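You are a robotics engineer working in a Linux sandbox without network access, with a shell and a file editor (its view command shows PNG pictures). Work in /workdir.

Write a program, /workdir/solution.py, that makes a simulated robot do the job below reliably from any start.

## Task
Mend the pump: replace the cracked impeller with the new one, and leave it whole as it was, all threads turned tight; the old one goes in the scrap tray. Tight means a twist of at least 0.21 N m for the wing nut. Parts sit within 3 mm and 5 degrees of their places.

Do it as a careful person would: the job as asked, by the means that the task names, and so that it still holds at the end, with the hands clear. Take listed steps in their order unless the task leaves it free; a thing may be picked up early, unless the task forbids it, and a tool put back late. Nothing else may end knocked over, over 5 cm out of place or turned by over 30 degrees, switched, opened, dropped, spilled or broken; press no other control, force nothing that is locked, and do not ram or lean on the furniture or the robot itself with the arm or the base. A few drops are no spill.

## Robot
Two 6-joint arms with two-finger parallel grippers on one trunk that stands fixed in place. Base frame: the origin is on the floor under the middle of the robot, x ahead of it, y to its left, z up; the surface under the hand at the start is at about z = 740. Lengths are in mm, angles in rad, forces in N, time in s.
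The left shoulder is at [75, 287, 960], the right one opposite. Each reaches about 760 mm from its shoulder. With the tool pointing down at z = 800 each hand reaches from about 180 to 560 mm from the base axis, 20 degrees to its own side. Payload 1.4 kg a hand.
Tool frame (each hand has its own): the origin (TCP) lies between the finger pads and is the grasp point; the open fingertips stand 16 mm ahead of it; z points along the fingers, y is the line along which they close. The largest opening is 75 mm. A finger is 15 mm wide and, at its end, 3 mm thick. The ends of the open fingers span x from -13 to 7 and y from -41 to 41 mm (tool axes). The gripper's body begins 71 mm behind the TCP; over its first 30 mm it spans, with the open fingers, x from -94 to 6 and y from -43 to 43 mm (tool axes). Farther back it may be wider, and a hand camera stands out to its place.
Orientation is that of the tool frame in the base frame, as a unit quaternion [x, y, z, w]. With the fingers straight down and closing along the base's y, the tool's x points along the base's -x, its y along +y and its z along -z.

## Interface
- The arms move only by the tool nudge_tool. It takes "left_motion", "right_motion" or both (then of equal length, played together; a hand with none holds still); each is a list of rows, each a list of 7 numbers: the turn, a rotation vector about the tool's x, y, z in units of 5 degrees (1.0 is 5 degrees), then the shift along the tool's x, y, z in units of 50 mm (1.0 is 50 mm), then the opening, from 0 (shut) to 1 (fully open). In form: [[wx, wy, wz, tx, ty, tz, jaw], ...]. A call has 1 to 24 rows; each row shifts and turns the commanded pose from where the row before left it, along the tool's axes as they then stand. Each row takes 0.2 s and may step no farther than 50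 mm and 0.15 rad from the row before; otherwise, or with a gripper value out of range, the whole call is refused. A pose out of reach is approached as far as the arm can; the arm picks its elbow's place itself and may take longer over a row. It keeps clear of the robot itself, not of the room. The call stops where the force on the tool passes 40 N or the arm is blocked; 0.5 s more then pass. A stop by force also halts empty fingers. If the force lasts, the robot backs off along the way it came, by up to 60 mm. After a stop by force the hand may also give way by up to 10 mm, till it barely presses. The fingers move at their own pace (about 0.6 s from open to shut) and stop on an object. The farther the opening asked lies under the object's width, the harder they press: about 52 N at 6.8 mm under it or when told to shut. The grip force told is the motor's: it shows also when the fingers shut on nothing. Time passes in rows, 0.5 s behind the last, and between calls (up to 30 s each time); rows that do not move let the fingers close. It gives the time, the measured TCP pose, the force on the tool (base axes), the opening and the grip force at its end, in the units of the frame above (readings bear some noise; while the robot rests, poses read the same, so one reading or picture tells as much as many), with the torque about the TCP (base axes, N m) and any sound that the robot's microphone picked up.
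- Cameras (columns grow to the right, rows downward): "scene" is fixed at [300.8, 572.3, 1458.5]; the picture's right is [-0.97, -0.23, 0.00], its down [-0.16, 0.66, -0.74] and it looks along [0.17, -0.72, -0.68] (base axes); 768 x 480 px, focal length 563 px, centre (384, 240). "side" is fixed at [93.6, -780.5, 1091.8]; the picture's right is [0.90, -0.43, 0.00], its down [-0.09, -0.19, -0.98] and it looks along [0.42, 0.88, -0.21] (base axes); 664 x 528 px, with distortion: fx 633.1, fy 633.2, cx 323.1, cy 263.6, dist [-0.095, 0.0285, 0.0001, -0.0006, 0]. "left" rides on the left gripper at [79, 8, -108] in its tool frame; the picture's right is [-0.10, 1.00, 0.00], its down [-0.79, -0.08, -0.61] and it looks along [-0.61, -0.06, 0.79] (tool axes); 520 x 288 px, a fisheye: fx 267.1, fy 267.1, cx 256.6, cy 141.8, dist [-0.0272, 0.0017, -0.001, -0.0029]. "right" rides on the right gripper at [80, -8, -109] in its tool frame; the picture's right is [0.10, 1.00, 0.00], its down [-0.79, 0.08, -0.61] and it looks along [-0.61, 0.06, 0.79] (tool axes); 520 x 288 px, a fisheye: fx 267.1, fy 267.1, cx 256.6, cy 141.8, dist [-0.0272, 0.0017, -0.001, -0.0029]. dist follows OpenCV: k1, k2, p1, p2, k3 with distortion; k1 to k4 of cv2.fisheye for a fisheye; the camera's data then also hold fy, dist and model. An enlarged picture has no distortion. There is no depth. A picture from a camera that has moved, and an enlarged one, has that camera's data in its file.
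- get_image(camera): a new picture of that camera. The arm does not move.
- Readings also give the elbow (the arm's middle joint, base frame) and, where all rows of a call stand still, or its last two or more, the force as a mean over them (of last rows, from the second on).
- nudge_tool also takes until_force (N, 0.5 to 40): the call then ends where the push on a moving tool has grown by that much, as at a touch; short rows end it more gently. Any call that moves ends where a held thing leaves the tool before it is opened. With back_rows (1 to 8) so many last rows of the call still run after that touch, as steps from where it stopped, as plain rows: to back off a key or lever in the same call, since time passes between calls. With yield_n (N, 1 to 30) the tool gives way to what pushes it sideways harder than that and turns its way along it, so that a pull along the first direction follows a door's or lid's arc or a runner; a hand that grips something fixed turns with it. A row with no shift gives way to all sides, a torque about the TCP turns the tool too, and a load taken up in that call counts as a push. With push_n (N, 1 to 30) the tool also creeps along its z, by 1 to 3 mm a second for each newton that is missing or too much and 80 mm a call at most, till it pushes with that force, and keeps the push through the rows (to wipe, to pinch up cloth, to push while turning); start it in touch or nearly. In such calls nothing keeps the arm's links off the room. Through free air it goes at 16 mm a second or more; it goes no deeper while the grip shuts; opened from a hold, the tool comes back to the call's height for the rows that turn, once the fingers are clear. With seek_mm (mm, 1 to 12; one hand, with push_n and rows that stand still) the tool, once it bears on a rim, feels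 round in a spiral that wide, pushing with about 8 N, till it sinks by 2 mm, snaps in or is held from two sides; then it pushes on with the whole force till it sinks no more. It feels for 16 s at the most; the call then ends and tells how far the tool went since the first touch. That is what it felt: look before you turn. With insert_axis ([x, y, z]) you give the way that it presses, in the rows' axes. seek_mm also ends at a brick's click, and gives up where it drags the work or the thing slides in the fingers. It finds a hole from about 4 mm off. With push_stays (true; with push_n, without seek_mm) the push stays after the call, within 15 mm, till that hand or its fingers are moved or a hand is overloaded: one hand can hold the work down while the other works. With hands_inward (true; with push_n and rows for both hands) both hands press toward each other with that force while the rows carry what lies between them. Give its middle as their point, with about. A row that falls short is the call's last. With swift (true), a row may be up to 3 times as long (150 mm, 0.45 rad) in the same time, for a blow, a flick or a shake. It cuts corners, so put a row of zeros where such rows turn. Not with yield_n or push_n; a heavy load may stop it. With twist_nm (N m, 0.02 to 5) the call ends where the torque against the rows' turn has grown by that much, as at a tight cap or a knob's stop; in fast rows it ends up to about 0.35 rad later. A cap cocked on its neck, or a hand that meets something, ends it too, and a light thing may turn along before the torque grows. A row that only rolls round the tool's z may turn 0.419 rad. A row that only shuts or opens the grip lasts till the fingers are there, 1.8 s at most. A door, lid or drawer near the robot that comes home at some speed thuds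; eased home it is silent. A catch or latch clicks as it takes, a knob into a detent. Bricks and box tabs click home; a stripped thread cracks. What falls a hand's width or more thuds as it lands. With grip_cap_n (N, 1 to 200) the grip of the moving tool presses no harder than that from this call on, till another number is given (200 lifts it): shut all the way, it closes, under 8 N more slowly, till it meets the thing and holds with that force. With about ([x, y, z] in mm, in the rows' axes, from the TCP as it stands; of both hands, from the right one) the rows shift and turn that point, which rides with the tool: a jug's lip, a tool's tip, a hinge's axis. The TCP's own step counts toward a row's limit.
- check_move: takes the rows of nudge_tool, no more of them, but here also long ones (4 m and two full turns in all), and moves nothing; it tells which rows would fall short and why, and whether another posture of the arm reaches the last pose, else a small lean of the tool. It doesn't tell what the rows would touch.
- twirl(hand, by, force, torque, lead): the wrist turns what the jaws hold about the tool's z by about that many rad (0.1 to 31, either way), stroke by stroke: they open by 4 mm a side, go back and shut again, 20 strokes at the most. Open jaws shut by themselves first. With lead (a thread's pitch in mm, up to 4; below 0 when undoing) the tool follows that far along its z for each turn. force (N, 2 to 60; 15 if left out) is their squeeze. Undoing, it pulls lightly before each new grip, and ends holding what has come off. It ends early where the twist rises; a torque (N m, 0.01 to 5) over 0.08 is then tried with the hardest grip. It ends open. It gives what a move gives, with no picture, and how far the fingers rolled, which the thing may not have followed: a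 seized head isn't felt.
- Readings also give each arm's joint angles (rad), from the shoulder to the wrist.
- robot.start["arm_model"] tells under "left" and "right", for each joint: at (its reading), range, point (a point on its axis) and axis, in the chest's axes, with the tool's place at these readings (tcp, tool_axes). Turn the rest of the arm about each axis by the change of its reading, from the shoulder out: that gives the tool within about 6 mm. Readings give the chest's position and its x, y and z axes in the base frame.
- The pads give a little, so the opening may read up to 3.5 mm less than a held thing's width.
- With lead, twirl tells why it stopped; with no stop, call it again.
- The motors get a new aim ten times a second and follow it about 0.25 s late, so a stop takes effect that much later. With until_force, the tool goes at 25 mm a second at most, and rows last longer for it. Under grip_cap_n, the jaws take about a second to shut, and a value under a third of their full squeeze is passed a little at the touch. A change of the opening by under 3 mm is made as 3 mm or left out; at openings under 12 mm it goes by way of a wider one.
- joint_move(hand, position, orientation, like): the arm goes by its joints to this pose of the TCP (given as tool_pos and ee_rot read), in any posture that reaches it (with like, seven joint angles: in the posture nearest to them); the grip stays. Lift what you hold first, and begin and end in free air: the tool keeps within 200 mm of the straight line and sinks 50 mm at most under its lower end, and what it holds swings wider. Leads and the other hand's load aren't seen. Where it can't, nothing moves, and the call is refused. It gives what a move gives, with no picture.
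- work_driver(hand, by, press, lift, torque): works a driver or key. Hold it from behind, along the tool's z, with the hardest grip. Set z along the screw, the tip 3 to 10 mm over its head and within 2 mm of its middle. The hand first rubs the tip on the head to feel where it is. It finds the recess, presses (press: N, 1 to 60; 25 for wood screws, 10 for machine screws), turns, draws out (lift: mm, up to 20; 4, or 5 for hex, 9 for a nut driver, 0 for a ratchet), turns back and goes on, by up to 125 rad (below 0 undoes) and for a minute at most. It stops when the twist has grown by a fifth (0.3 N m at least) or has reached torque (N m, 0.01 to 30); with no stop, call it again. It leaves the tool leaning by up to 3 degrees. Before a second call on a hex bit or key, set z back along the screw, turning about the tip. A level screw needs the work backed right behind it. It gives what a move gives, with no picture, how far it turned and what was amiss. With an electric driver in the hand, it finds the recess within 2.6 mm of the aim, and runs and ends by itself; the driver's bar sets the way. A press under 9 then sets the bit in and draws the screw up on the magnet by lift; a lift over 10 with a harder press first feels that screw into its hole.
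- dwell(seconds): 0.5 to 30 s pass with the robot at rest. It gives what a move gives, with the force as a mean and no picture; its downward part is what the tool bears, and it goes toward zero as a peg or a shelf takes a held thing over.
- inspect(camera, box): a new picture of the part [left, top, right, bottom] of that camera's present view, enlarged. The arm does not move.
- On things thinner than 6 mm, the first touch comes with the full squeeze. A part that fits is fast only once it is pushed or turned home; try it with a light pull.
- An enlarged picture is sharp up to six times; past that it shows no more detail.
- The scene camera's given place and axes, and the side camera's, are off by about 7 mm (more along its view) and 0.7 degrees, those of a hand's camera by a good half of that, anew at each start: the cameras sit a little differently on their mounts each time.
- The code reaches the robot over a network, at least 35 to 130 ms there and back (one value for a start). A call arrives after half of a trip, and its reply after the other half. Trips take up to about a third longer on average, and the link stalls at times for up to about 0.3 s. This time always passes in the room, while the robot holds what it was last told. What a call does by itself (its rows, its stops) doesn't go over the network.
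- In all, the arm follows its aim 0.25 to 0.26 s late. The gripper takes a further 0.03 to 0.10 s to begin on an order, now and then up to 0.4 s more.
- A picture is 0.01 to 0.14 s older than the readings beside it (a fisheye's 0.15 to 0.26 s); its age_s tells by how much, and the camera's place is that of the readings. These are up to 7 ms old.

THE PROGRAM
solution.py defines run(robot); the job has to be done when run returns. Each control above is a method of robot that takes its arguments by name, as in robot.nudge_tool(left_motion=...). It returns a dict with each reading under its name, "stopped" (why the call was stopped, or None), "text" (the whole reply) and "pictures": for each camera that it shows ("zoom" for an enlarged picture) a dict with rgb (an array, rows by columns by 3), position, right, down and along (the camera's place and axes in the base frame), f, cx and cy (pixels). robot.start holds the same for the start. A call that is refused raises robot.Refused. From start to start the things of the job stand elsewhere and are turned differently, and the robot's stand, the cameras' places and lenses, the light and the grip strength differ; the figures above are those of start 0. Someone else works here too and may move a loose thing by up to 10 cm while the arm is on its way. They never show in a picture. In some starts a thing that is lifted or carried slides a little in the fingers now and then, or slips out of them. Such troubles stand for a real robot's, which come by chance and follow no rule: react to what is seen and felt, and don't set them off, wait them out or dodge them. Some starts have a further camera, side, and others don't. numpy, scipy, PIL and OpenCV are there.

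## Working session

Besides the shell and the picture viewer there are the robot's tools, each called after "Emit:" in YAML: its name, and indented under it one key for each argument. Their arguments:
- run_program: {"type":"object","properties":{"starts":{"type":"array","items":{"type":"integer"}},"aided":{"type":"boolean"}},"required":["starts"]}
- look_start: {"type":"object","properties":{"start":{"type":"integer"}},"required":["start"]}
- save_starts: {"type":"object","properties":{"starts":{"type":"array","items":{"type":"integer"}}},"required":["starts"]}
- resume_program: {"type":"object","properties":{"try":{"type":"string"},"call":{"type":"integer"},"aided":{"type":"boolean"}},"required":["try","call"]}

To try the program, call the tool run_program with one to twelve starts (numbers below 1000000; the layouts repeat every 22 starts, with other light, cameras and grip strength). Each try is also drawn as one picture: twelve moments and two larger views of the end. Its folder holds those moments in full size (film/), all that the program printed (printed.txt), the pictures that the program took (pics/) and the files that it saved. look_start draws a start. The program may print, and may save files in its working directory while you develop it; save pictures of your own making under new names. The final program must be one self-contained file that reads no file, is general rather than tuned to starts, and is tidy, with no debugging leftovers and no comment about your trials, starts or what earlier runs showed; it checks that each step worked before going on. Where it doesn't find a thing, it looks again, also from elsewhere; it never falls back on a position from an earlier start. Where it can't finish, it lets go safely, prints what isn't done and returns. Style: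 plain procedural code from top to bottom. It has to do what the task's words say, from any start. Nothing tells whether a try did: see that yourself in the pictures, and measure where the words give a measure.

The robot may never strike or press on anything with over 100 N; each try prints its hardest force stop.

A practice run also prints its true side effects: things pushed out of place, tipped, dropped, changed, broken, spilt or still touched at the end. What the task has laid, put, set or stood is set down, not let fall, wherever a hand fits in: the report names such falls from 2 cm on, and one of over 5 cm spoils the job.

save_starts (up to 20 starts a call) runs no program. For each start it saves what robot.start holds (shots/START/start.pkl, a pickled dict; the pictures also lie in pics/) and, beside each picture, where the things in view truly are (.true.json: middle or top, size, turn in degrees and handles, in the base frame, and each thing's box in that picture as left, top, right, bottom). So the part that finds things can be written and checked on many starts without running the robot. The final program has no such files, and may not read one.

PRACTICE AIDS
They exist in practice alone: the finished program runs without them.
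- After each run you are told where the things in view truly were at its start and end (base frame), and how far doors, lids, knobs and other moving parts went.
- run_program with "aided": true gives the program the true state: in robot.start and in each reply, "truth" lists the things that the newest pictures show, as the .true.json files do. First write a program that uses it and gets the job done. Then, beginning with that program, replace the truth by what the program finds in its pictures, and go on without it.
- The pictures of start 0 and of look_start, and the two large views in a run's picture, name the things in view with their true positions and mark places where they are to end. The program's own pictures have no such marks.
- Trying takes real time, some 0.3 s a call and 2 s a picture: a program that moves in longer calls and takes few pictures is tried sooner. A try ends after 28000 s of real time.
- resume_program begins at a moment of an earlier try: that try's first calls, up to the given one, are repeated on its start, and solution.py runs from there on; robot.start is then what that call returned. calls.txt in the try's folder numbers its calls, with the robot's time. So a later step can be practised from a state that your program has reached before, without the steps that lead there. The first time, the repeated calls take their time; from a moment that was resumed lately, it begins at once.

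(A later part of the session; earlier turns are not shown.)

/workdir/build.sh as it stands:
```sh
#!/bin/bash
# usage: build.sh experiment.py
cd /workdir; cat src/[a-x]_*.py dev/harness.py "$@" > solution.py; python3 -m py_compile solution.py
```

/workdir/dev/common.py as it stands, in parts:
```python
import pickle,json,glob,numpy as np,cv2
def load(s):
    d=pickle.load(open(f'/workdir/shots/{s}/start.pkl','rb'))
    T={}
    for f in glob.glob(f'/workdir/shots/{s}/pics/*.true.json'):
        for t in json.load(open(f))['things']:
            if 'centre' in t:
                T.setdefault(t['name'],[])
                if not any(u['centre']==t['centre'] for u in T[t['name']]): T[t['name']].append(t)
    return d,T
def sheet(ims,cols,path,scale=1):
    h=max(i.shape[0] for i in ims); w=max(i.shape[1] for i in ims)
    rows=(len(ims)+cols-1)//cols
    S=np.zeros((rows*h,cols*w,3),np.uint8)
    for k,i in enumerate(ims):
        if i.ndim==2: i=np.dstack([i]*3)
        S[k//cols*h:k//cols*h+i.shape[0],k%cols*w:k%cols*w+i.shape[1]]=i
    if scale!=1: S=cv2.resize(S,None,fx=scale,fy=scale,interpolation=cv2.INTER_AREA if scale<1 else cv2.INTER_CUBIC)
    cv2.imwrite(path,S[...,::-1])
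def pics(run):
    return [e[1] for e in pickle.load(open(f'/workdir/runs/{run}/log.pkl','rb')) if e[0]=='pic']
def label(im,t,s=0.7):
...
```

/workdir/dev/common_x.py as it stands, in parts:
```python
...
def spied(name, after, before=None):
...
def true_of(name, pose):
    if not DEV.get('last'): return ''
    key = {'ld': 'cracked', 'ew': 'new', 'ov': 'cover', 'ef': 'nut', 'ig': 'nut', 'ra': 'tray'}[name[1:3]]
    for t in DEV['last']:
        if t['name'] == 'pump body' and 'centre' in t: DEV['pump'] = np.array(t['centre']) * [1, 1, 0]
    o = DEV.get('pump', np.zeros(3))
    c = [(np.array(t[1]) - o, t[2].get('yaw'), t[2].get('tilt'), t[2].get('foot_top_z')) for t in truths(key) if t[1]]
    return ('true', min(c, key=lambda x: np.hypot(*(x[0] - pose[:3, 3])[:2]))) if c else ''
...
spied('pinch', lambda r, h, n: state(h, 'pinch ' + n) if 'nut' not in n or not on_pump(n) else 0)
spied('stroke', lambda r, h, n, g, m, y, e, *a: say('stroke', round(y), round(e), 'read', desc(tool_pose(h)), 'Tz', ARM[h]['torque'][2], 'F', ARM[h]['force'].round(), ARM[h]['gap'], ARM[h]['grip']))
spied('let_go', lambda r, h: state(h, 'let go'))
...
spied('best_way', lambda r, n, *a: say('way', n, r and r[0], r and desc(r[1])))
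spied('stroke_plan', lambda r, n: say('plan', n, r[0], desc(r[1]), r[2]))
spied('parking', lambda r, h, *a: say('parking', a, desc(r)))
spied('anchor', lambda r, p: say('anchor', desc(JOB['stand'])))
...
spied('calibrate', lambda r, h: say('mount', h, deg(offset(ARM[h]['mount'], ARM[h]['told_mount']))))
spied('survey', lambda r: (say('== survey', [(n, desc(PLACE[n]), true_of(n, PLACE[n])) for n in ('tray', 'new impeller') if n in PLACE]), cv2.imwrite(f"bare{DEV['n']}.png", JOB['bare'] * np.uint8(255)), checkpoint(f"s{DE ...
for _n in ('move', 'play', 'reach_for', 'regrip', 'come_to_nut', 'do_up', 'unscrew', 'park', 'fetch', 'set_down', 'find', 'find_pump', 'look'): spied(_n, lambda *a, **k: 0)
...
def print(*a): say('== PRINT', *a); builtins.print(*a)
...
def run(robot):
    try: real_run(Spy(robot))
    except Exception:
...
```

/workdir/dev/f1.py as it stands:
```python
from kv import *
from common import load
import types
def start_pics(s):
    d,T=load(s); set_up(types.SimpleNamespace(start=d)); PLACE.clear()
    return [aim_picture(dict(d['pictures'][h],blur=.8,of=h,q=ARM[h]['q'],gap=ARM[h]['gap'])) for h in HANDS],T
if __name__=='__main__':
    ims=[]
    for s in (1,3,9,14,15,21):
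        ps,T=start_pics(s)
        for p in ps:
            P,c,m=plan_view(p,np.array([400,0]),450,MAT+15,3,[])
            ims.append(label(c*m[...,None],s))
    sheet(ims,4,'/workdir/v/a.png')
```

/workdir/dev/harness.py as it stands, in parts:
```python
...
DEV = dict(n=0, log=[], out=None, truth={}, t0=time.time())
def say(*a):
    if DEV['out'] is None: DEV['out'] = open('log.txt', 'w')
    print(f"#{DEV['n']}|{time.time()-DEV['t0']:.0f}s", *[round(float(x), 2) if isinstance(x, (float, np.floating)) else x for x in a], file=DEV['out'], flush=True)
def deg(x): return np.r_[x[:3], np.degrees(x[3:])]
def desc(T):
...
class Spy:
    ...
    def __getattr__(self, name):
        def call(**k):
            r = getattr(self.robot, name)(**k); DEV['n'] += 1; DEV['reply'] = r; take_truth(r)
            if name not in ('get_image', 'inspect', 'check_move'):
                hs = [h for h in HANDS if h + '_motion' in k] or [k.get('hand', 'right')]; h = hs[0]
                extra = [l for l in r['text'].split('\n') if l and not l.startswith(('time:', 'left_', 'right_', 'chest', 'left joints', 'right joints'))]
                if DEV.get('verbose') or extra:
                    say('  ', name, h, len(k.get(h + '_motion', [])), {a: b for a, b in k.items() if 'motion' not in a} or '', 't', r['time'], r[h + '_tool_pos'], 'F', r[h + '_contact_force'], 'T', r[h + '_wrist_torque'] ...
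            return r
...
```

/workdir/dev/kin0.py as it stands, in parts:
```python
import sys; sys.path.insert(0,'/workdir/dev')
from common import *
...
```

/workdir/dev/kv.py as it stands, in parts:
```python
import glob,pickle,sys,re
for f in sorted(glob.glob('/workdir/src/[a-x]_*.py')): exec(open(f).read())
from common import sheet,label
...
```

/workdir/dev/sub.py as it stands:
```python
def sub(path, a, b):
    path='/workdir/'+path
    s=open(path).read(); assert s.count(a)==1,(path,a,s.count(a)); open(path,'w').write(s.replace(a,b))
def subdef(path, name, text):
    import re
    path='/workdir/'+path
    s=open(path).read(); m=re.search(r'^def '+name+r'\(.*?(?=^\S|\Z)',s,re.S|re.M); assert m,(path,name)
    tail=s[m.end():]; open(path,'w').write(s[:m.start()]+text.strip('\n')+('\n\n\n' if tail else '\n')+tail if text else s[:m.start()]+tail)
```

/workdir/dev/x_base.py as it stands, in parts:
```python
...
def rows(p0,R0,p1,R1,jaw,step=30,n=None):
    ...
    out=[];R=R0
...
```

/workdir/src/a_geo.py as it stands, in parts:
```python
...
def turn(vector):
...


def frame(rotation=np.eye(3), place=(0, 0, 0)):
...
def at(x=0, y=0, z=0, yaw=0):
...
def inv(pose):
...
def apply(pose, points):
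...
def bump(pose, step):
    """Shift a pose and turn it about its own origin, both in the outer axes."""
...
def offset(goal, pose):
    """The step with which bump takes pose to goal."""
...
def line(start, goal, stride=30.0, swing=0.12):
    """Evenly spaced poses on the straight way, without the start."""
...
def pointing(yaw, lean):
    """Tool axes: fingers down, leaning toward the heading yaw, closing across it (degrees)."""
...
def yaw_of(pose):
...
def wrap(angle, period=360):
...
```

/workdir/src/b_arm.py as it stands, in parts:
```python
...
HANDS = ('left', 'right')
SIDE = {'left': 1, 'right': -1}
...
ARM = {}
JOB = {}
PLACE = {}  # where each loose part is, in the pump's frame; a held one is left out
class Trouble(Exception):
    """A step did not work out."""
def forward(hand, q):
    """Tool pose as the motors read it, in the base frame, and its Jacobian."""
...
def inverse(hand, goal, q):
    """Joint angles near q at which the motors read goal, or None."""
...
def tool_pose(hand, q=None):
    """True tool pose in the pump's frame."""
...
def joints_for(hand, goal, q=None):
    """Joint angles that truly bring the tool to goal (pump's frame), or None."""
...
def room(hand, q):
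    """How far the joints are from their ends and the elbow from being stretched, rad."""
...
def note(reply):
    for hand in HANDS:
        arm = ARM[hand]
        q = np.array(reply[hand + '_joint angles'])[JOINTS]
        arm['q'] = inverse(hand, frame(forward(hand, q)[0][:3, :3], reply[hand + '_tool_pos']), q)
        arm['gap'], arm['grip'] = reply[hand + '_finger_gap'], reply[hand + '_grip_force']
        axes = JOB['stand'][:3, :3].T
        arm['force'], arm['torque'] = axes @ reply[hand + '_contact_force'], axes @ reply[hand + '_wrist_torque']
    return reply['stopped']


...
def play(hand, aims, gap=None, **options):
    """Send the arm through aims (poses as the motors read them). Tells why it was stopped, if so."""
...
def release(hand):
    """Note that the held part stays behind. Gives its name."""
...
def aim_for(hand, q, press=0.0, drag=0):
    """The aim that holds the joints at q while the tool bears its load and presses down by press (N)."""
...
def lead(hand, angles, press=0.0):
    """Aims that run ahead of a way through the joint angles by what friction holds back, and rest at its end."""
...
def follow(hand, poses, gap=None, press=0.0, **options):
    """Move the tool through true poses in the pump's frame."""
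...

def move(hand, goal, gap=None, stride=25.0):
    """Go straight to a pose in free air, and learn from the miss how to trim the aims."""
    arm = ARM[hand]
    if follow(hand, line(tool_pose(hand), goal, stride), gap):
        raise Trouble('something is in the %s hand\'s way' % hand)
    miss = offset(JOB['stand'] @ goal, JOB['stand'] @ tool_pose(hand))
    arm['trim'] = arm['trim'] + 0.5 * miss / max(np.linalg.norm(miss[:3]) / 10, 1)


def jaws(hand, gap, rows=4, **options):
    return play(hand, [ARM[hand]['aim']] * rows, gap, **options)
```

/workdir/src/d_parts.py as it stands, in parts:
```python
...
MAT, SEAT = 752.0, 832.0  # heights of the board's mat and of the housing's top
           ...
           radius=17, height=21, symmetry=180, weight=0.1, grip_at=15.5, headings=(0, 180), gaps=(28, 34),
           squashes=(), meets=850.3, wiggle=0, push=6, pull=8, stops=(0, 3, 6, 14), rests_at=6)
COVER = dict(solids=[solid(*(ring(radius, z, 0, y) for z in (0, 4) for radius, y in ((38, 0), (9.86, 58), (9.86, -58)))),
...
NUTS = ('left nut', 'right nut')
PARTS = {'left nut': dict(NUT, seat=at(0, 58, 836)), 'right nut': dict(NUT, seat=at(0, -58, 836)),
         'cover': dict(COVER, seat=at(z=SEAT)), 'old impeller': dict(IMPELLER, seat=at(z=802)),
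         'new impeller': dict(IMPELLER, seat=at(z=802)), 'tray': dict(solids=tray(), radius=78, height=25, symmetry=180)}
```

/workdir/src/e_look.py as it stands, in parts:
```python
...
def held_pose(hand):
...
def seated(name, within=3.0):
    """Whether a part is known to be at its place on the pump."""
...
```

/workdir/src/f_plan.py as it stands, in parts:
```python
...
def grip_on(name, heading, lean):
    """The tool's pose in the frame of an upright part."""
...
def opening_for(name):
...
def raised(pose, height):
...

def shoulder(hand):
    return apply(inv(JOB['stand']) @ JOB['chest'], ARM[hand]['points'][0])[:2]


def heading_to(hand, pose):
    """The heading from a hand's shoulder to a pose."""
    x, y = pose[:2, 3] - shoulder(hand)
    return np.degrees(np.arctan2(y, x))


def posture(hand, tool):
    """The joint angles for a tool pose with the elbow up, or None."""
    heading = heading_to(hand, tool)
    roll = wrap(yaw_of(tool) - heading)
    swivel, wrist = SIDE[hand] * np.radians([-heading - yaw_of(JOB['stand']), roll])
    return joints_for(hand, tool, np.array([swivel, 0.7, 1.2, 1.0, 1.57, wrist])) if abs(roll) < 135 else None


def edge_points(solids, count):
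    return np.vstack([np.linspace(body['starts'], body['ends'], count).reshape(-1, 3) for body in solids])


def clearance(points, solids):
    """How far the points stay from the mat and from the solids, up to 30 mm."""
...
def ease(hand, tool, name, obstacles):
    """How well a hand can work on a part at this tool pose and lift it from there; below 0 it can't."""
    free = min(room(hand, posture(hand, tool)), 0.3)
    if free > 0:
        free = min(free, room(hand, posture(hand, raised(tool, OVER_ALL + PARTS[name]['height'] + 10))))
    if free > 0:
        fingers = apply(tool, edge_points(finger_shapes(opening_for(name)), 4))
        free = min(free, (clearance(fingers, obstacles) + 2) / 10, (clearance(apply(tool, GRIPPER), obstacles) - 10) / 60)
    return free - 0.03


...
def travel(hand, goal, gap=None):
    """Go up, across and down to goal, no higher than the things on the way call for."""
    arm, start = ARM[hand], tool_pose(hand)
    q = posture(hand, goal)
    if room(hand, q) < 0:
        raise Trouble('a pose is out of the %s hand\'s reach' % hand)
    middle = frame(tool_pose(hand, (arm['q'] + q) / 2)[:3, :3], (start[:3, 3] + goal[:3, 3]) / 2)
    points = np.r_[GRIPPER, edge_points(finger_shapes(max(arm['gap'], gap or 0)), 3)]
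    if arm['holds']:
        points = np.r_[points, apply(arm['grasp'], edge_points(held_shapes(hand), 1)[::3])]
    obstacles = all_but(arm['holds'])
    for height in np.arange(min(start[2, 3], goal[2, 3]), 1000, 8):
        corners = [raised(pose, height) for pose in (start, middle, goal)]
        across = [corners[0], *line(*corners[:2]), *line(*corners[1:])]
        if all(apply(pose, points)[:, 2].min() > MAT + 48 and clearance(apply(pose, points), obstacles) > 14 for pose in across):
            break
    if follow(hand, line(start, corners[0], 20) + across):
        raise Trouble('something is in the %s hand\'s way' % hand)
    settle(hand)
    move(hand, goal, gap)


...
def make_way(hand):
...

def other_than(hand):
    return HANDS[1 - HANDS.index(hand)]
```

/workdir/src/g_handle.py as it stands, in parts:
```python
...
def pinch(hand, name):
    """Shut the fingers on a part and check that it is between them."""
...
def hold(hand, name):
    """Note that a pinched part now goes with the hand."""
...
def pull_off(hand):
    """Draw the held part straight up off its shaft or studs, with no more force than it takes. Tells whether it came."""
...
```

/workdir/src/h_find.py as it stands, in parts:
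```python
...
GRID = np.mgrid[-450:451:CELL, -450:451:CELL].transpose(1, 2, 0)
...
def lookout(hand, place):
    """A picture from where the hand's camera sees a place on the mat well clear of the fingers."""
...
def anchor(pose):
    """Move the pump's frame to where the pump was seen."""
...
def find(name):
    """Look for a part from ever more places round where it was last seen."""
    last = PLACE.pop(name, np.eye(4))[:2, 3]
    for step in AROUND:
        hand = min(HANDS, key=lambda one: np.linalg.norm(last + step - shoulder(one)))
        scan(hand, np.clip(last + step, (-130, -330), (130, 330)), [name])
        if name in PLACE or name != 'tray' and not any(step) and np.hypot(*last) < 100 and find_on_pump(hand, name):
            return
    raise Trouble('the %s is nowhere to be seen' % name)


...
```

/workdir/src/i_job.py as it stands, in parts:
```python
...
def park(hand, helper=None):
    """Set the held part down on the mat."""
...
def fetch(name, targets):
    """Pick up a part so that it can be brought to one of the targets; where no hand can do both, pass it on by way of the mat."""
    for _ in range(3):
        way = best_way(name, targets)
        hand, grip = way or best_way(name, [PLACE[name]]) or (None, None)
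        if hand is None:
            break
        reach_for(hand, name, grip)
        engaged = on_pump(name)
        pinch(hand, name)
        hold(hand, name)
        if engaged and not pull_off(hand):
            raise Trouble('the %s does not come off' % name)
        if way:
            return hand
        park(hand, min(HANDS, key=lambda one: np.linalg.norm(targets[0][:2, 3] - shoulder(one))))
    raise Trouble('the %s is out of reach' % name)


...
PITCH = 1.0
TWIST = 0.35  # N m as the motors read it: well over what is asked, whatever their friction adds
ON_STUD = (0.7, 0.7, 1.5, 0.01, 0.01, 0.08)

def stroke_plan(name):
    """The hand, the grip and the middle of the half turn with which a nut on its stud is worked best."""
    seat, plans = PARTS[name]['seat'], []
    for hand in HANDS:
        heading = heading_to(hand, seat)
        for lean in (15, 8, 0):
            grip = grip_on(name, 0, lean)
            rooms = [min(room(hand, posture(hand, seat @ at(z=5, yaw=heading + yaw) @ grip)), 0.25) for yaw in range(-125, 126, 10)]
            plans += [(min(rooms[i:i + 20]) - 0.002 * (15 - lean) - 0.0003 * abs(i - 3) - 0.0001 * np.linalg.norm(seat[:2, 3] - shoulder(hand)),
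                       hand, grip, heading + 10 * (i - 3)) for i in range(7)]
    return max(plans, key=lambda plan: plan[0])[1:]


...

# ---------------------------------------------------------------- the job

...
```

```bash
cd /workdir && sed -i 's/^    print(f"#{DEV/    builtins.print(f"#{DEV/' dev/harness.py && cat > dev/mock.py <<'E'
import sys, os, glob, types
sys.path.insert(0, '/workdir/dev')
from common import load
for f in sorted(glob.glob('/workdir/src/[a-x]_*.py')): exec(compile(open(f).read(), f, 'exec'))
exec(open('/workdir/dev/harness.py').read())
W = {}
class Mock:
    class Refused(Exception): pass
    def __init__(s, d): s.start = d; s.r = dict(d); s.aim = {}; s.t = 0; s.minroom = 9
    def nudge_tool(s, **k):
        h = [h for h in HANDS if h + '_motion' in k][0]; a = ARM[h]; rows = k[h + '_motion']; assert 1 <= len(rows) <= 24
        aim = s.aim.get(h, forward(h, a['q'])[0]); q = a['q']
        for r in rows:
            lim = 3 if k.get('swift') else 1
            assert np.linalg.norm(r[3:6]) <= lim and np.radians(5 * np.linalg.norm(r[:3])) <= .15 * lim
            aim = aim @ frame(turn(np.radians(5 * np.array(r[:3]))), 50 * np.array(r[3:6])); q2 = inverse(h, aim, q)
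            if q2 is None: say('!!! IK fail'); W['bad'] = W.get('bad', 0) + 1
            else: q = q2
            s.minroom = min(s.minroom, room(h, q))
        s.aim[h] = aim; s.t += .2 * len(rows) + .6; T = forward(h, q)[0]
        if a['holds']:
            n = a['holds']; P = inv(JOB['stand']) @ T @ a['grasp']; floor = MAT; top = 2000
            if np.hypot(*(P[:2, 3] - PARTS[n]['seat'][:2, 3])) < 25: floor = PARTS[n]['seat'][2, 3] + PARTS[n]['rests_at']; T[:2, 3] -= (P[:2, 3] - PARTS[n]['seat'][:2, 3]) * (P[2, 3] < PARTS[n]['meets'])
            T[2, 3] += max(floor - P[2, 3], 0); q = inverse(h, T, q)
        gap = rows[-1][6] * 75; tool = inv(JOB['stand']) @ T; tz = 0
        if gap == 0:
            n = a['holds'] or min(PLACE, key=lambda n: np.linalg.norm(PLACE[n][:3, 3] + [0, 0, PARTS[n].get('grip_at', 900)] - tool[:3, 3])); gap = 11 if 'imp' in n else 30.8
            if n in NUTS and n in PLACE and W.get('up'): tz = max(0, 836 - PLACE[n][2, 3]) * 360 * .009
        s.r = dict(s.r, **{h + '_joint angles': np.insert(q, 2, 0), h + '_tool_pos': T[:3, 3], h + '_finger_gap': gap, h + '_wrist_torque': [0, 0, tz]}, time=s.t, stopped=None, text='')
        return s.r
def calibrate(hand):
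    move(hand, inv(JOB['stand']) @ at(330, SIDE[hand] * 250, 900) @ pointing(0, 0)); move(hand, at(z=70) @ tool_pose(hand))
def snap(hand, w=None): return {}
def look(*a): return {}
def bearings(*a): return True
def spot(hand, name, *a): return True
def examine(hand): return True
def find_on_pump(hand, name): PLACE.setdefault(name, W['last'][name]); return True
def find_pump(hand):
    lookout(hand, np.zeros(2))
    if 'bare' not in JOB: anchor(inv(JOB['stand']) @ W['pump'])
def scan(hand, place, names):
    lookout(hand, place); G = GRID
    for n in names: PLACE.setdefault(n, W[n])
    b = (abs(G[..., 0] + 12) < 148) & (abs(G[..., 1]) < 380) & ~((abs(G[..., 0]) < 72) & (abs(G[..., 1]) < 92)) & ~((G[..., 0] > 0) & (abs(G[..., 1]) < 90))
    for x, y, r in ((-95, 175, 8), (-95, 245, 8), (*W['new impeller'][:2, 3], 38), (*W['new impeller'][:2, 3] + [25, 0], 35)): b &= np.hypot(G[..., 0] - x, G[..., 1] - y) > r
    JOB['bare'] = b & ~((abs(G[..., 0] - 85) < 72) & (abs(G[..., 1] + 230) < 68))
_ctn = come_to_nut
def come_to_nut(name): W['last'] = dict(PLACE); return _ctn(name)
_du = do_up
def do_up(name): W['up'] = 1; return _du(name)
exec(open('/workdir/dev/common_x.py').read())
def checkpoint(n): pass
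STEPS = [(globals()[s.__name__ if s.__name__ != 'outer' else s], n, w) for s, n, w in STEPS]
os.makedirs('/tmp/mock', exist_ok=True); os.chdir('/tmp/mock')
for s in map(int, sys.argv[1:]):
    d, T = load(s); W.clear(); c = np.array(T['pump body'][0]['centre']) * [1, 1, 0]; W['pump'] = at(*c)
    t = T['new impeller'][0]; W['new impeller'] = at(*(np.array(t['centre']) - c)[:2], MAT, t['yaw'] + 90); W['tray'] = at(70, -230, MAT)
    DEV.update(n=0, out=open(f'log{s}.txt', 'w'), t0=time.time()); m = Mock(d); run(m); DEV['out'].close()
    L = open(f'log{s}.txt').read().split('\n')
    builtins.print(s, c[:2], 'calls', DEV['n'], 't', round(m.t), 'cpu', round(time.time() - DEV['t0']), 'room', round(m.minroom, 2), 'bad', W.get('bad'), [l.split(' ', 1)[1][:90] for l in L if '!!' in l][:3])
    builtins.print('    ', [re_[1] for re_ in [l.replace('parking', '|').split('|', 2)[1:] for l in L if 'parking' in l]])
E
cd dev && time python3 mock.py 0 14 2>&1 | cut -c1-400 | tail -20
```

```text
    ~~~~^^^^^^^^
  File "<string>", line 6, in outer
  File "/workdir/src/h_find.py", line 115, in find
    scan(hand, np.clip(last + step, (-130, -330), (130, 330)), [name])
    ~~~~^^^^^^^^^^^^^^^^^^^^^^^^^^^^^^^^^^^^^^^^^^^^^^^^^^^^^^^^^^^^^^
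  File "/workdir/dev/mock.py", line 44, in scan
    for n in names: PLACE.setdefault(n, W[n])
                                        ~^^^
KeyError: 'left nut'

During handling of the above exception, another exception occurred:

Traceback (most recent call last):
  File "/workdir/dev/mock.py", line 59, in <module>
    DEV.update(n=0, out=open(f'log{s}.txt', 'w'), t0=time.time()); m = Mock(d); run(m); DEV['out'].close()
                                                                                ~~~^^^
  File "<string>", line 57, in run
  File "<string>", line 25, in flush_snaps
  File "<string>", line 35, in keep
KeyError: 'rgb'
real	0m7.897s
user	0m8.083s
sys	0m0.018s
```

```bash
cd /workdir/dev && sed -i 's/^def checkpoint(n): pass/def checkpoint(n): pass\ndef keep(*a): pass/' mock.py && grep -v "^#[0-9|s]* \(stroke\|spot\)" /tmp/mock/log0.txt | cut -c1-160 | head -40
```

```text
#2|0s mount left [ 0.  0.  0.  0.  0. -0.]
#4|0s mount right [ 0.  0.  0.  0. -0.  0.]
#6|0s travel right [-170. -370.  990.] yaw -0.0 tilt 0.0 err [-0. -0. -0.] 75.0
#8|0s travel left [-85.4  69.3 965. ] yaw -39.0 tilt 16.0 err [ 0. -0.  0.] 75.0
#8|0s anchor [455. -50.   0.] yaw -0.0 tilt 0.0
#10|0s travel left [-88.2  78.1 965. ] yaw -41.5 tilt 17.0 err [ 0. -0.  0.] 75.0
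#12|0s travel left [-102.8  239.   965. ] yaw -20.8 tilt 16.0 err [ 0.  0. -0.] 75.0
#14|0s travel left [-195.  420.  990.] yaw -0.0 tilt 0.0 err [-0.  0. -0.] 75.0
#16|0s travel right [-93.  -58.8 965. ] yaw 32.3 tilt 16.0 err [-0.  0.  0.] 75.0
#18|0s travel right [-93.  -58.8 965. ] yaw 32.3 tilt 16.0 err [-0.  0.  0.] 75.0
#20|0s travel right [-109.1 -213.8  965. ] yaw 7.2 tilt 16.0 err [ 0. -0. -0.] 75.0
#20|0s == survey [('tray', '[  70. -230.  752.] yaw -0.0 tilt 0.0', ''), ('new impeller', '[-19. 247. 752.] yaw -11.0 tilt 0.0', '')]
#20|1s plan left nut left [-3.   0.  22.2] yaw -0.0 tilt 8.0 -36.47
#22|1s travel right [-195. -320.  990.] yaw -0.0 tilt 0.0 err [-0. -0. -0.] 75.0
#24|1s travel left [ -2.4  59.8 903.2] yaw -36.5 tilt 8.0 err [-0. -0.  0.] 46.0
#82|1s bear -2 [  2.1  55.7 855.7] yaw 53.5 tilt 1.1 F [ 0.  0. -0.] 30.8
#82|1s parking (None,) [-90. 120. 752.] yaw -37.0 tilt 0.0
#84|1s travel left [-92.2 121.7 804.4] yaw -37.0 tilt 8.0 err [ 0.1 -0.1  0.2] 30.8
#84|1s examine True 0.0 30.8 1 0 
#85|1s carry err [ 0.1 -0.1  0.1] trim [-0.1  0.1 -0.2]
#86|1s bear 0 [-90. 120. 752.] yaw -37.0 tilt 0.0 F [ 0.  0. -0.] 30.8
#89|1s let go [-92.5 121.9 813.8] yaw -37.0 tilt 8.0 F [ 0.1  0.  -0.3] T [0. 0. 0.] gap 46.0 0.1
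#89|1s == done take_off left nut t 155.8
#89|2s plan right nut right [-3.7  0.  21.7] yaw -0.0 tilt 15.0 25.92
#91|2s travel left [-195.   420.   989.9] yaw 0.0 tilt 0.0 err [-0.   0.  -0.1] 46.0
#93|2s travel right [ -3.4 -59.6 902.7] yaw 25.9 tilt 15.0 err [0. 0. 0.] 46.0
#147|2s bear -2 [  2.9 -56.6 854.1] yaw -64.1 tilt 1.0 F [-0. -1. -1.] 30.8
#147|2s parking (None,) [ -90. -120.  752.] yaw -156.9 tilt 0.0
#149|3s travel right [ -93.3 -121.4  803.9] yaw 23.1 tilt 15.0 err [0.2 0.1 0.2] 30.8
#149|3s examine True 0.0 30.8 1 0 
#150|3s carry err [0.1 0.  0.1] trim [-0.1 -0.1 -0.1]
#151|3s bear 0 [ -89.9 -120.   752. ] yaw -156.9 tilt 0.0 F [-0. -1. -1.] 30.8
#154|3s let go [ -93.6 -121.6  813.5] yaw 23.1 tilt 14.9 F [-0.1 -0.6 -0.6] T [0. 0. 0.] gap 46.0 0.1
#154|3s == done take_off right nut t 267.6
#154|3s way cover right [-3.2 -1.9 22.2] yaw 30.0 tilt 15.0
#156|3s travel right [ -3.3  -1.9 909.2] yaw 30.0 tilt 15.0 err [-0.1 -0.  -0.1] 45.0
#160|3s pinch cover [ -3.2  -1.9 854.2] yaw 30.0 tilt 15.0 F [-0.1 -0.6 -0.6] T [0. 0. 0.] gap 30.8 0.1
#161|3s bear -2 [  7.1   4.5 854.2] yaw 0.0 tilt 2.5 F [-0. -1. -1.] 30.8
#161|3s parking (None,) [ -90. -285.  752.] yaw -36.5 tilt 0.0
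#163|3s travel right [ -89.1 -285.1  808.5] yaw -6.5 tilt 16.0 err [ 4.6 -0.5  4.3] 30.8
```

```bash
cd /workdir/dev && grep -A3 -B8 '!!' /tmp/mock/log0.txt | cut -c1-160 | head -40
```

```text
#247|7s miss [ 0. -0.]
#248|7s bear 2 [ -0.  58. 842.] yaw -40.0 tilt 1.1 F [ 0.  0. -0.] 30.8
#249|7s bear 6 [ -0.  58. 842.] yaw -40.0 tilt 3.3 F [ 0.  0. -0.] 30.8
#250|7s bear 1 [  0.  58. 842.] yaw -40.0 tilt 0.6 F [ 0.  0. -0.] 30.8
#250|7s == entered [  0.  58. 842.] yaw -40.0 tilt 0.6
#253|7s let go [ -2.9  60.5 903. ] yaw -40.0 tilt 14.3 F [ 0.1  0.  -0.3] T [0. 0. 0.] gap 46.0 0.1
#253|7s spot left nut True 1 0 
#253|7s plan left nut left [-3.   0.  22.2] yaw -0.0 tilt 8.0 -36.47
#253|7s !! travel a pose is out of the left hand's reach
#253|7s  [ -2.9  60.5 903. ] yaw -40.0 tilt 14.3 F [ 0.1  0.  -0.3] T [0. 0. 0.] gap 46.0 0.1
#253|7s == PRINT a pose is out of the left hand's reach; trying again
#253|7s == free hands
```

```bash
cd /workdir/dev && cat > r2.py <<'E'
from kv import *
from f1 import start_pics
start_pics(0); JOB['stand']=np.eye(4)
sh=shoulder('left')
print('least lean with room>.03 (natural heading)')
ds=range(200,600,30); print('   ',list(ds))
for z in (770,800,830,860,890,920,950,980):
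    row=[]
    for d in ds:
        ok=[l for l in range(-20,60,2) if room('left',posture('left',at(sh[0]+d,sh[1],z)@pointing(0,l)))>.03]
        row.append((ok[0],ok[-1]) if ok else None)
    print(z,row)
print('stroke room at +-95')
for d in (430,450,470,490,505,514,525):
    print(d,[(l,[round(float(room('left',posture('left',at(sh[0]+d,sh[1],841,y)@grip_on('left nut',0,l)))),2) for y in (-95,0,95)]) for l in (0,8,15,22,30)])
E
python3 r2.py
```

```text
least lean with room>.03 (natural heading)
    [200, 230, 260, 290, 320, 350, 380, 410, 440, 470, 500, 530, 560, 590]
770 [(-20, 32), (-20, 38), (-20, 46), (-20, 58), (-20, 58), (-20, 58), (-20, 58), (-18, 58), (-10, 58), (-4, 58), (4, 58), (10, 58), (18, 58), (24, 58)]
800 [(-20, 36), (-20, 42), (-20, 48), (-20, 56), (-20, 58), (-20, 58), (-20, 58), (-16, 58), (-10, 58), (-2, 58), (4, 58), (12, 58), (18, 58), (26, 58)]
830 [(-20, 42), (-20, 46), (-20, 52), (-20, 58), (-20, 58), (-20, 58), (-18, 58), (-14, 58), (-8, 58), (-2, 58), (6, 58), (14, 58), (20, 58), (26, 58)]
860 [(-20, 48), (-20, 52), (-20, 56), (-20, 58), (-20, 58), (-20, 58), (-16, 58), (-10, 58), (-4, 58), (0, 58), (8, 58), (14, 58), (22, 58), (28, 58)]
890 [(-20, 58), (-20, 58), (-20, 58), (-20, 58), (-20, 58), (-16, 58), (-12, 58), (-8, 58), (-2, 58), (4, 58), (10, 58), (18, 58), (24, 58), (30, 58)]
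920 [(-20, 58), (-20, 58), (-20, 58), (-20, 58), (-16, 58), (-12, 58), (-8, 58), (-4, 58), (2, 58), (6, 58), (12, 58), (20, 58), (26, 58), (32, 58)]
950 [(-20, 58), (-20, 58), (-18, 58), (-14, 58), (-10, 58), (-8, 58), (-4, 58), (0, 58), (6, 58), (10, 58), (16, 58), (22, 58), (30, 58), (36, 58)]
980 [(-14, 58), (-12, 58), (-10, 58), (-8, 58), (-4, 58), (-2, 58), (2, 58), (6, 58), (10, 58), (14, 58), (20, 58), (26, 58), (32, 58), (38, 58)]
stroke room at +-95
430 [(0, [0.46, 0.31, 0.46]), (8, [0.43, 0.56, 0.43]), (15, [0.39, 0.74, 0.39]), (22, [0.33, 0.84, 0.33]), (30, [0.26, 0.96, 0.26])]
450 [(0, [0.4, 0.21, 0.4]), (8, [0.37, 0.5, 0.37]), (15, [0.34, 0.66, 0.34]), (22, [0.3, 0.78, 0.3]), (30, [0.24, 0.9, 0.24])]
470 [(0, [0.33, 0.04, 0.33]), (8, [0.3, 0.41, 0.3]), (15, [0.27, 0.57, 0.27]), (22, [0.22, 0.71, 0.22]), (30, [0.15, 0.84, 0.15])]
490 [(0, [0.24, -1.0, 0.24]), (8, [0.21, 0.27, 0.21]), (15, [0.17, 0.48, 0.17]), (22, [0.11, 0.63, 0.11]), (30, [0.03, 0.77, 0.03])]
505 [(0, [0.14, -1.0, 0.14]), (8, [0.1, 0.08, 0.1]), (15, [0.05, 0.39, 0.05]), (22, [-0.03, 0.56, -0.03]), (30, [-1.0, 0.71, -1.0])]
514 [(0, [0.04, -1.0, 0.04]), (8, [-0.02, -1.0, -0.02]), (15, [-1.0, 0.33, -1.0]), (22, [-1.0, 0.52, -1.0]), (30, [-1.0, 0.68, -1.0])]
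525 [(0, [-1.0, -1.0, -1.0]), (8, [-1.0, -1.0, -1.0]), (15, [-1.0, 0.23, -1.0]), (22, [-1.0, 0.46, -1.0]), (30, [-1.0, 0.63, -1.0])]
```

```bash
cd /workdir && python3 - <<'E'
import sys; sys.path.insert(0,'dev')
from sub import *
subdef('src/f_plan.py','shoulder','')
subdef('src/f_plan.py','heading_to','')
subdef('src/b_arm.py','trace','''
def shoulder(hand):
    return apply(inv(JOB['stand']) @ JOB['chest'], ARM[hand]['points'][0])[:2]


def heading_to(hand, pose):
    """The heading from a hand's shoulder to a pose."""
    x, y = pose[:2, 3] - shoulder(hand)
    return np.degrees(np.arctan2(y, x))


def trace(hand, poses):
    """Joint angles along the poses. Where the arm is too short for one, the tool leans outward as far as it takes."""
    angles = [ARM[hand]['q']]
    for pose in poses:
        axis = at(yaw=heading_to(hand, pose))[:3, 1]
        ways = (joints_for(hand, bump(pose, np.r_[0, 0, 0, -np.radians(lean) * axis]), angles[-1]) for lean in np.arange(0, 25, 0.7))
        q = next((q for q in ways if room(hand, q) > 0.06), None)
        if q is None:
            raise Trouble('a pose is out of the %s hand\\'s reach' % hand)
        angles.append(q)
    return angles[1:]
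''')
subdef('src/b_arm.py','move','''
def move(hand, goal, gap=None, stride=25.0):
    """Go straight to a pose in free air, and learn from the miss how to trim the aims."""
    arm = ARM[hand]
    angles = trace(hand, line(tool_pose(hand), goal, stride))
    if play(hand, lead(hand, angles), gap):
        raise Trouble('something is in the %s hand\\'s way' % hand)
    miss = offset(forward(hand, angles[-1])[0], forward(hand, arm['q'])[0])
    arm['trim'] = arm['trim'] + 0.5 * miss / max(np.linalg.norm(miss[:3]) / 10, 1)
''')
sub('src/f_plan.py',"""    q = posture(hand, goal)
    if room(hand, q) < 0:
        raise Trouble('a pose is out of the %s hand\\'s reach' % hand)
    middle = frame(tool_pose(hand, (arm['q'] + q) / 2)[:3, :3], (start[:3, 3] + goal[:3, 3]) / 2)
""","""    first, last = (heading_to(hand, pose) + wrap(yaw_of(pose) - heading_to(hand, pose)) for pose in (start, goal))
    middle = bump(start, np.r_[(goal[:3, 3] - start[:3, 3]) / 2, 0, 0, np.radians(last - first) / 2])
""")
sub('src/f_plan.py',"    return free - 0.03\n","    return free - 0.06\n")
s=open('src/i_job.py').read()
a=s.index('def stroke_plan'); b=s.index('# ---------------------------------------------------------------- the job')
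s=s[:a]+'''def nearest_hand(place):
    return min(HANDS, key=lambda hand: np.linalg.norm(place[:2] - shoulder(hand)))


def at_nut(hand, name, angle):
    """The tool's pose on a nut at its present height, turned by angle from the arm's own heading."""
    seat = PARTS[name]['seat']
    return raised(seat, PLACE[name][2, 3]) @ grip_on(name, heading_to(hand, seat) + angle, 13)


def angle_at(hand, name, pose):
    return wrap(yaw_of(pose) - heading_to(hand, PARTS[name]['seat']))


def come_to_nut(name):
    """Bring the open fingers round a nut on its stud. Gives the hand."""
    hand = nearest_hand(PARTS[name]['seat'][:3, 3])
    make_way(hand)
    travel(hand, at(z=45) @ at_nut(hand, name, 0), opening_for(name))
    if not find_on_pump(hand, name):
        raise Trouble('the %s is not on its stud' % name)
    for height in (22, 8, 0):
        move(hand, at(z=height) @ at_nut(hand, name, 0), stride=8)
    return hand


def turn_to(hand, name, angle, press=0.0):
    """Turn the tool round a nut's stud, briskly if it has far to go."""
    start = angle_at(hand, name, tool_pose(hand))
    count = int(max(np.ceil(abs(angle - start) / 23), 2))
    follow(hand, [at_nut(hand, name, step) for step in np.linspace(start, angle, count + 1)[1:]], press=press, swift=count > 2)


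def regrip(hand, name, way, behind=0):
    """Take a nut by its wing tips for a stroke (way 1 undoes it, -1 does it up); a grip from behind bears more twist."""
    jaws(hand, opening_for(name), 1)
    for again in range(3):
        angle = wrap(angle_at(hand, name, PLACE[name]) + way * 10, 180) - way * (10 + behind)
        if again and abs(angle - angle_at(hand, name, tool_pose(hand))) < 3:
            break
        turn_to(hand, name, angle)
        if not spot(hand, name, ON_STUD) and not find_on_pump(hand, name):
            raise Trouble('the %s is not on its stud' % name)
    for _ in range(3):
        if np.linalg.norm(offset(at_nut(hand, name, angle), tool_pose(hand))[:3]) > 2.5:
            move(hand, at_nut(hand, name, angle), stride=4)
    pinch(hand, name)
    return angle


def stroke(hand, name, angle, end, press=0.0):
    """Turn the pinched nut from angle to end."""
    PLACE[name] = bump(PLACE[name], np.r_[0, 0, PITCH * (end - angle) / 360, 0, 0, np.radians(end - angle)])
    turn_to(hand, name, end, press)
    return end


def unscrew(name):
    """Undo a nut and lift it off. Gives the hand that holds it."""
    hand = come_to_nut(name)
    free_at = PARTS[name]['seat'][2, 3] + PARTS[name]['rests_at']
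    for count in range(24):
        angle = regrip(hand, name, 1, 0 if count else 6)
        if not count:
            angle = stroke(hand, name, angle, min(angle + 25, 90))
        elif PLACE[name][2, 3] > free_at - 0.4 or count > 14:
            angle = stroke(hand, name, angle, 0)
            hold(hand, name)
            before = held_pose(hand)
            if pull_off(hand):
                return hand
            PLACE[release(hand)] = before
        stroke(hand, name, angle, 90)
    raise Trouble('the %s does not come off' % name)


def tighten(hand, name, angle):
    """Turn the pinched nut on in small steps, feeling the twist. Tells whether it is tight before the stroke ends."""
    arm = ARM[hand]
    gap, twists = arm['gap'], [0.0, 0.0]
    while angle > -92 and np.mean(twists[-2:]) < TWIST and abs(arm['gap'] - gap) < 1.3 and twists[-1] > max(twists) - 0.15:
        angle = stroke(hand, name, angle, max(angle - (12 if max(twists[-2:]) < 0.12 else 3), -92))
        twists.append(arm['torque'][2] + np.cross(tool_pose(hand)[:3, 3] - PLACE[name][:3, 3], arm['force'])[2] / 1000)
    play(hand, [aim_for(hand, arm['q'])] * 2)
    return np.mean(twists[-2:]) >= TWIST


def do_up(name):
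    """Run a nut down its stud and turn it tight."""
    hand, seat, tight = come_to_nut(name), PARTS[name]['seat'][2, 3], False
    for _ in range(28):
        near = PLACE[name][2, 3] < seat + 1.1
        angle = regrip(hand, name, -1, 7 if near else 0)
        if near or PLACE[name][2, 3] < seat + 1.1:
            tight = tighten(hand, name, angle)
        else:
            stroke(hand, name, angle, -90, 3 if PLACE[name][2, 3] > seat + PARTS[name]['rests_at'] - 0.8 else 0)
        if tight:
            break
    jaws(hand, opening_for(name), 1)
    turn_to(hand, name, 0)
    move(hand, at(z=25) @ tool_pose(hand), stride=12)
    if not (tight and find_on_pump(hand, name) and seated(name, 2)):
        raise Trouble('the %s is not tight on the cover' % name)


'''+s[b:]
open('src/i_job.py','w').write(s)
subdef('src/i_job.py','nearest_hand','')
sub('src/f_plan.py','def other_than(hand):','''def nearest_hand(place):
    return min(HANDS, key=lambda hand: np.linalg.norm(place[:2] - shoulder(hand)))


def other_than(hand):''')
sub('src/i_job.py',"park(hand, min(HANDS, key=lambda one: np.linalg.norm(targets[0][:2, 3] - shoulder(one))))","park(hand, nearest_hand(targets[0][:3, 3]))")
sub('src/h_find.py',"hand = min(HANDS, key=lambda one: np.linalg.norm(last + step - shoulder(one)))","hand = nearest_hand(last + step)")
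sub('dev/common_x.py',"lambda r, h, n, g, m, y, e, *a: say('stroke'","lambda r, h, n, y, e, *a: say('stroke'")
sub('dev/common_x.py',"spied('stroke_plan', lambda r, n: say('plan', n, r[0], desc(r[1]), r[2]))\n","")
sub('dev/mock.py',"PLACE.setdefault(name, W['last'][name]); ","")
sub('dev/mock.py',"builtins.print('    ', [re_[1] for re_ in [l.replace('parking', '|').split('|', 2)[1:] for l in L if 'parking' in l]])","builtins.print('    ', *[' '.join(l.split()[1:]).replace('(None,) ','').replace('752.','').split('] yaw')[0].split(' [-3')[0].split(' [ ')[0] if 0 else (' '.join(l.split('parking')[1].replace('(None,)','').split('752')[0].split()) if 'parking' in l else l.split('way')[1].split('[')[0].strip()+'/'+l.split()[-1]) for l in L if 'parking' in l or ' way ' in l], sep=' | ')")
E
cd dev && time python3 mock.py 0 14 1 2 3 5 9 15 2>&1 | cut -c1-330 | tail -20
```

```text
0 [455. -50.] calls 462 t 758 cpu 8 room 0.14 bad None []
     | [-60. 135. | [ -90. -120. | cover right/15.0 | [ -90. -285. | old impeller right/15.0 | new impeller left/25.0 | cover right/15.0 | left nut left/15.0 | right nut right/15.0
14 [505. 100.] calls 456 t 742 cpu 8 room 0.05 bad None []
     | [-105. 75. | [-105. -60. | cover left/15.0 | [ -90. -165. | old impeller right/35.0 | new impeller left/15.0 | cover left/25.0 | left nut left/15.0 | right nut left/25.0
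1 [405.  50.] calls 464 t 758 cpu 8 room 0.14 bad None []
     | [-90. 120. | [ -60. -135. | cover left/15.0 | [ 30. 285. | old impeller right/15.0 | new impeller left/15.0 | cover left/15.0 | left nut left/15.0 | right nut right/15.0
2 [ 455. -100.] calls 451 t 724 cpu 8 room 0.12 bad None []
     | [-105. 60. | [-105. -75. | cover right/15.0 | [ -90. -180. | old impeller right/15.0 | new impeller right/35.0 | cover right/15.0 | left nut right/15.0 | right nut right/15.0
3 [ 405. -100.] calls 452 t 736 cpu 9 room 0.11 bad None []
     | [-105. 60. | [-105. -75. | cover right/15.0 | [ -90. -180. | old impeller right/15.0 | new impeller right/15.0 | cover right/15.0 | left nut left/15.0 | right nut right/15.0
5 [405. -50.] calls 467 t 763 cpu 9 room 0.14 bad None []
     | [-75. 135. | [ -90. -120. | cover right/15.0 | [ -90. -285. | old impeller right/15.0 | new impeller left/15.0 | cover right/15.0 | left nut left/15.0 | right nut right/15.0
9 [455.   0.] calls 462 t 760 cpu 8 room 0.15 bad None []
     | [-90. 120. | [ -90. -120. | cover left/15.0 | [ 0. 270. | old impeller right/15.0 | new impeller left/15.0 | cover left/15.0 | left nut left/15.0 | right nut right/15.0
15 [ 455. -100.] calls 453 t 725 cpu 8 room 0.17 bad None []
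     | [-105. 60. | [-105. -75. | cover right/15.0 | [ -90. -180. | old impeller right/15.0 | new impeller right/15.0 | cover right/15.0 | left nut right/15.0 | right nut right/15.0
real	1m6.411s
user	1m6.437s
sys	0m0.139s
```

```bash
cd /workdir && cat > dev/x_short.py <<'E'
_fh = free_hands
def free_hands():
    DEV['mishaps'] = DEV.get('mishaps', 0) + 1
    if DEV['mishaps'] == 4: raise Trouble('dev: too many mishaps')
    _fh()
E
./build.sh dev/common_x.py dev/x_short.py
```

```text
(no output)
```

Emit:
run_program:
  starts: [1,3,14,15]
  aided: true

```text
start 1: the program crashed; ended at 20 s after 16 calls; force stops 0; side effects: none; picture: runs/024_start1/film.png
truly, at the start (base frame, mm): new impeller middle [388.0, 210.0, 774.0], turned -165.0 degrees; pump cover middle [405.0, 50.0, 843.0], turned -90.0 degrees; wing nut middle [405.0, 108.0, 846.0], turned -90.0 degrees; wing nut middle [405.0, -8.0, 846.0], turned -90.0 degrees; scrap tray top [475.0, -180.0, 756.0], turned -90.0 degrees; pump body middle [405.0, 50.0, 801.0], turned -90.0 degrees; pump work board middle [405.0, 50.0, 750.0], turned -90.0 degrees; scrap tray middle [475.0, -180.0, 764.0], turned -90.0 degrees
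truly, at the end (base frame, mm): new impeller middle [388.0, 210.0, 774.0], turned -165.0 degrees; pump cover middle [405.0, 50.0, 843.0], turned -90.0 degrees; wing nut middle [405.0, 108.0, 846.0], turned -90.0 degrees; wing nut middle [405.0, -8.0, 846.0], turned -90.0 degrees; scrap tray top [475.0, -180.0, 756.0], turned -90.0 degrees; scrap tray middle [475.0, -180.0, 764.0], turned -90.0 degrees; pump body middle [405.0, 50.0, 801.0], turned -90.0 degrees; pump work board middle [405.0, 50.0, 750.0], turned -90.0 degrees
Traceback (most recent call last):
  File "solution.py", line 1519, in run
    try: real_run(Spy(robot))
         ~~~~~~~~^^^^^^^^^^^^
  File "solution.py", line 1406, in run
    survey()
    ~~~~~~^^
  File "solution.py", line 1472, in outer
    try: r = inner(*a, **k)
             ~~~~~^^^^^^^^^
  File "solution.py", line 1140, in survey
    find_pump(hand)
    ~~~~~~~~~^^^^^^
  File "solution.py", line 1472, in outer
    try: r = inner(*a, **k)
             ~~~~~^^^^^^^^^
  File "solution.py", line 1085, in find_pump
    pump = dict(solids=placed(BODY + part_shapes(['cover'] * seated('cover')), at(z=-MAT)), radius=95, height=100, symmetry=180)
                                                 ~~~~~~~~~~^~~~~~~~~~~~~~~~~
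TypeError: can't multiply sequence by non-int of type 'numpy.bool'

start 3: the program crashed; ended at 21 s after 16 calls; force stops 0; side effects: none; picture: runs/024_start3/film.png
truly, at the start (base frame, mm): new impeller middle [359.0, 81.0, 774.0], turned 114.0 degrees; pump cover middle [405.0, -100.0, 843.0], turned -90.0 degrees; wing nut middle [405.0, -42.0, 846.0], turned -90.0 degrees; wing nut middle [405.0, -158.0, 846.0], turned -90.0 degrees; scrap tray top [475.0, -330.0, 756.0], turned -90.0 degrees; pump body middle [405.0, -100.0, 801.0], turned -90.0 degrees; scrap tray middle [475.0, -330.0, 764.0], turned -90.0 degrees; pump work board middle [405.0, -100.0, 750.0], turned -90.0 degrees; pump leaflet middle [692.0, -191.0, 873.0], turned -87.0 degrees
truly, at the end (base frame, mm): new impeller middle [359.0, 81.0, 774.0], turned 114.0 degrees; pump cover middle [405.0, -100.0, 843.0], turned -90.0 degrees; wing nut middle [405.0, -42.0, 846.0], turned -90.0 degrees; wing nut middle [405.0, -158.0, 846.0], turned -90.0 degrees; scrap tray top [475.0, -330.0, 756.0], turned -90.0 degrees; pump body middle [405.0, -100.0, 801.0], turned -90.0 degrees; scrap tray middle [475.0, -330.0, 764.0], turned -90.0 degrees; pump work board middle [405.0, -100.0, 750.0], turned -90.0 degrees; pump leaflet middle [692.0, -191.0, 873.0], turned -87.0 degrees
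Traceback (most recent call last):
  File "solution.py", line 1519, in run
    try: real_run(Spy(robot))
         ~~~~~~~~^^^^^^^^^^^^
  File "solution.py", line 1406, in run
    survey()
    ~~~~~~^^
  File "solution.py", line 1472, in outer
    try: r = inner(*a, **k)
             ~~~~~^^^^^^^^^
  File "solution.py", line 1140, in survey
    find_pump(hand)
    ~~~~~~~~~^^^^^^
  File "solution.py", line 1472, in outer
    try: r = inner(*a, **k)
             ~~~~~^^^^^^^^^
  File "solution.py", line 1085, in find_pump
    pump = dict(solids=placed(BODY + part_shapes(['cover'] * seated('cover')), at(z=-MAT)), radius=95, height=100, symmetry=180)
                                                 ~~~~~~~~~~^~~~~~~~~~~~~~~~~
TypeError: can't multiply sequence by non-int of type 'numpy.bool'

start 14: the program crashed; ended at 20 s after 16 calls; force stops 0; side effects: none; picture: runs/024_start14/film.png
truly, at the start (base frame, mm): new impeller middle [491.0, 291.0, 774.0], turned -116.0 degrees; pump cover middle [505.0, 100.0, 843.0], turned -90.0 degrees; wing nut middle [505.0, 158.0, 846.0], turned -90.0 degrees; wing nut middle [505.0, 42.0, 846.0], turned -90.0 degrees; scrap tray top [575.0, -130.0, 756.0], turned -90.0 degrees; pump body middle [505.0, 100.0, 801.0], turned -90.0 degrees; pump work board middle [505.0, 100.0, 750.0], turned -90.0 degrees; scrap tray middle [575.0, -130.0, 764.0], turned -90.0 degrees
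truly, at the end (base frame, mm): new impeller middle [491.0, 291.0, 774.0], turned -116.0 degrees; pump cover middle [505.0, 100.0, 843.0], turned -90.0 degrees; wing nut middle [505.0, 158.0, 846.0], turned -90.0 degrees; wing nut middle [505.0, 42.0, 846.0], turned -90.0 degrees; scrap tray top [575.0, -130.0, 756.0], turned -90.0 degrees; pump body middle [505.0, 100.0, 801.0], turned -90.0 degrees; pump work board middle [505.0, 100.0, 750.0], turned -90.0 degrees; scrap tray middle [575.0, -130.0, 764.0], turned -90.0 degrees
Traceback (most recent call last):
  File "solution.py", line 1519, in run
    try: real_run(Spy(robot))
         ~~~~~~~~^^^^^^^^^^^^
  File "solution.py", line 1406, in run
    survey()
    ~~~~~~^^
  File "solution.py", line 1472, in outer
    try: r = inner(*a, **k)
             ~~~~~^^^^^^^^^
  File "solution.py", line 1140, in survey
    find_pump(hand)
    ~~~~~~~~~^^^^^^
  File "solution.py", line 1472, in outer
    try: r = inner(*a, **k)
             ~~~~~^^^^^^^^^
  File "solution.py", line 1085, in find_pump
    pump = dict(solids=placed(BODY + part_shapes(['cover'] * seated('cover')), at(z=-MAT)), radius=95, height=100, symmetry=180)
                                                 ~~~~~~~~~~^~~~~~~~~~~~~~~~~
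TypeError: can't multiply sequence by non-int of type 'numpy.bool'

start 15: the program crashed; ended at 20 s after 16 calls; force stops 0; side effects: none; picture: runs/024_start15/film.png
truly, at the start (base frame, mm): new impeller middle [419.0, 34.0, 774.0], turned 81.0 degrees; pump cover middle [455.0, -100.0, 843.0], turned -90.0 degrees; wing nut middle [455.0, -42.0, 846.0], turned -90.0 degrees; wing nut middle [455.0, -158.0, 846.0], turned -90.0 degrees; scrap tray top [525.0, -330.0, 756.0], turned -90.0 degrees; pump body middle [455.0, -100.0, 801.0], turned -90.0 degrees; pump work board middle [455.0, -100.0, 750.0], turned -90.0 degrees; scrap tray middle [525.0, -330.0, 764.0], turned -90.0 degrees
truly, at the end (base frame, mm): new impeller middle [419.0, 34.0, 774.0], turned 81.0 degrees; pump cover middle [455.0, -100.0, 843.0], turned -90.0 degrees; wing nut middle [455.0, -42.0, 846.0], turned -90.0 degrees; wing nut middle [455.0, -158.0, 846.0], turned -90.0 degrees; scrap tray top [525.0, -330.0, 756.0], turned -90.0 degrees; pump body middle [455.0, -100.0, 801.0], turned -90.0 degrees; pump work board middle [455.0, -100.0, 750.0], turned -90.0 degrees; scrap tray middle [525.0, -330.0, 764.0], turned -90.0 degrees
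Traceback (most recent call last):
  File "solution.py", line 1519, in run
    try: real_run(Spy(robot))
         ~~~~~~~~^^^^^^^^^^^^
  File "solution.py", line 1406, in run
    survey()
    ~~~~~~^^
  File "solution.py", line 1472, in outer
    try: r = inner(*a, **k)
             ~~~~~^^^^^^^^^
  File "solution.py", line 1140, in survey
    find_pump(hand)
    ~~~~~~~~~^^^^^^
  File "solution.py", line 1472, in outer
    try: r = inner(*a, **k)
             ~~~~~^^^^^^^^^
  File "solution.py", line 1085, in find_pump
    pump = dict(solids=placed(BODY + part_shapes(['cover'] * seated('cover')), at(z=-MAT)), radius=95, height=100, symmetry=180)
                                                 ~~~~~~~~~~^~~~~~~~~~~~~~~~~
TypeError: can't multiply sequence by non-int of type 'numpy.bool'
```

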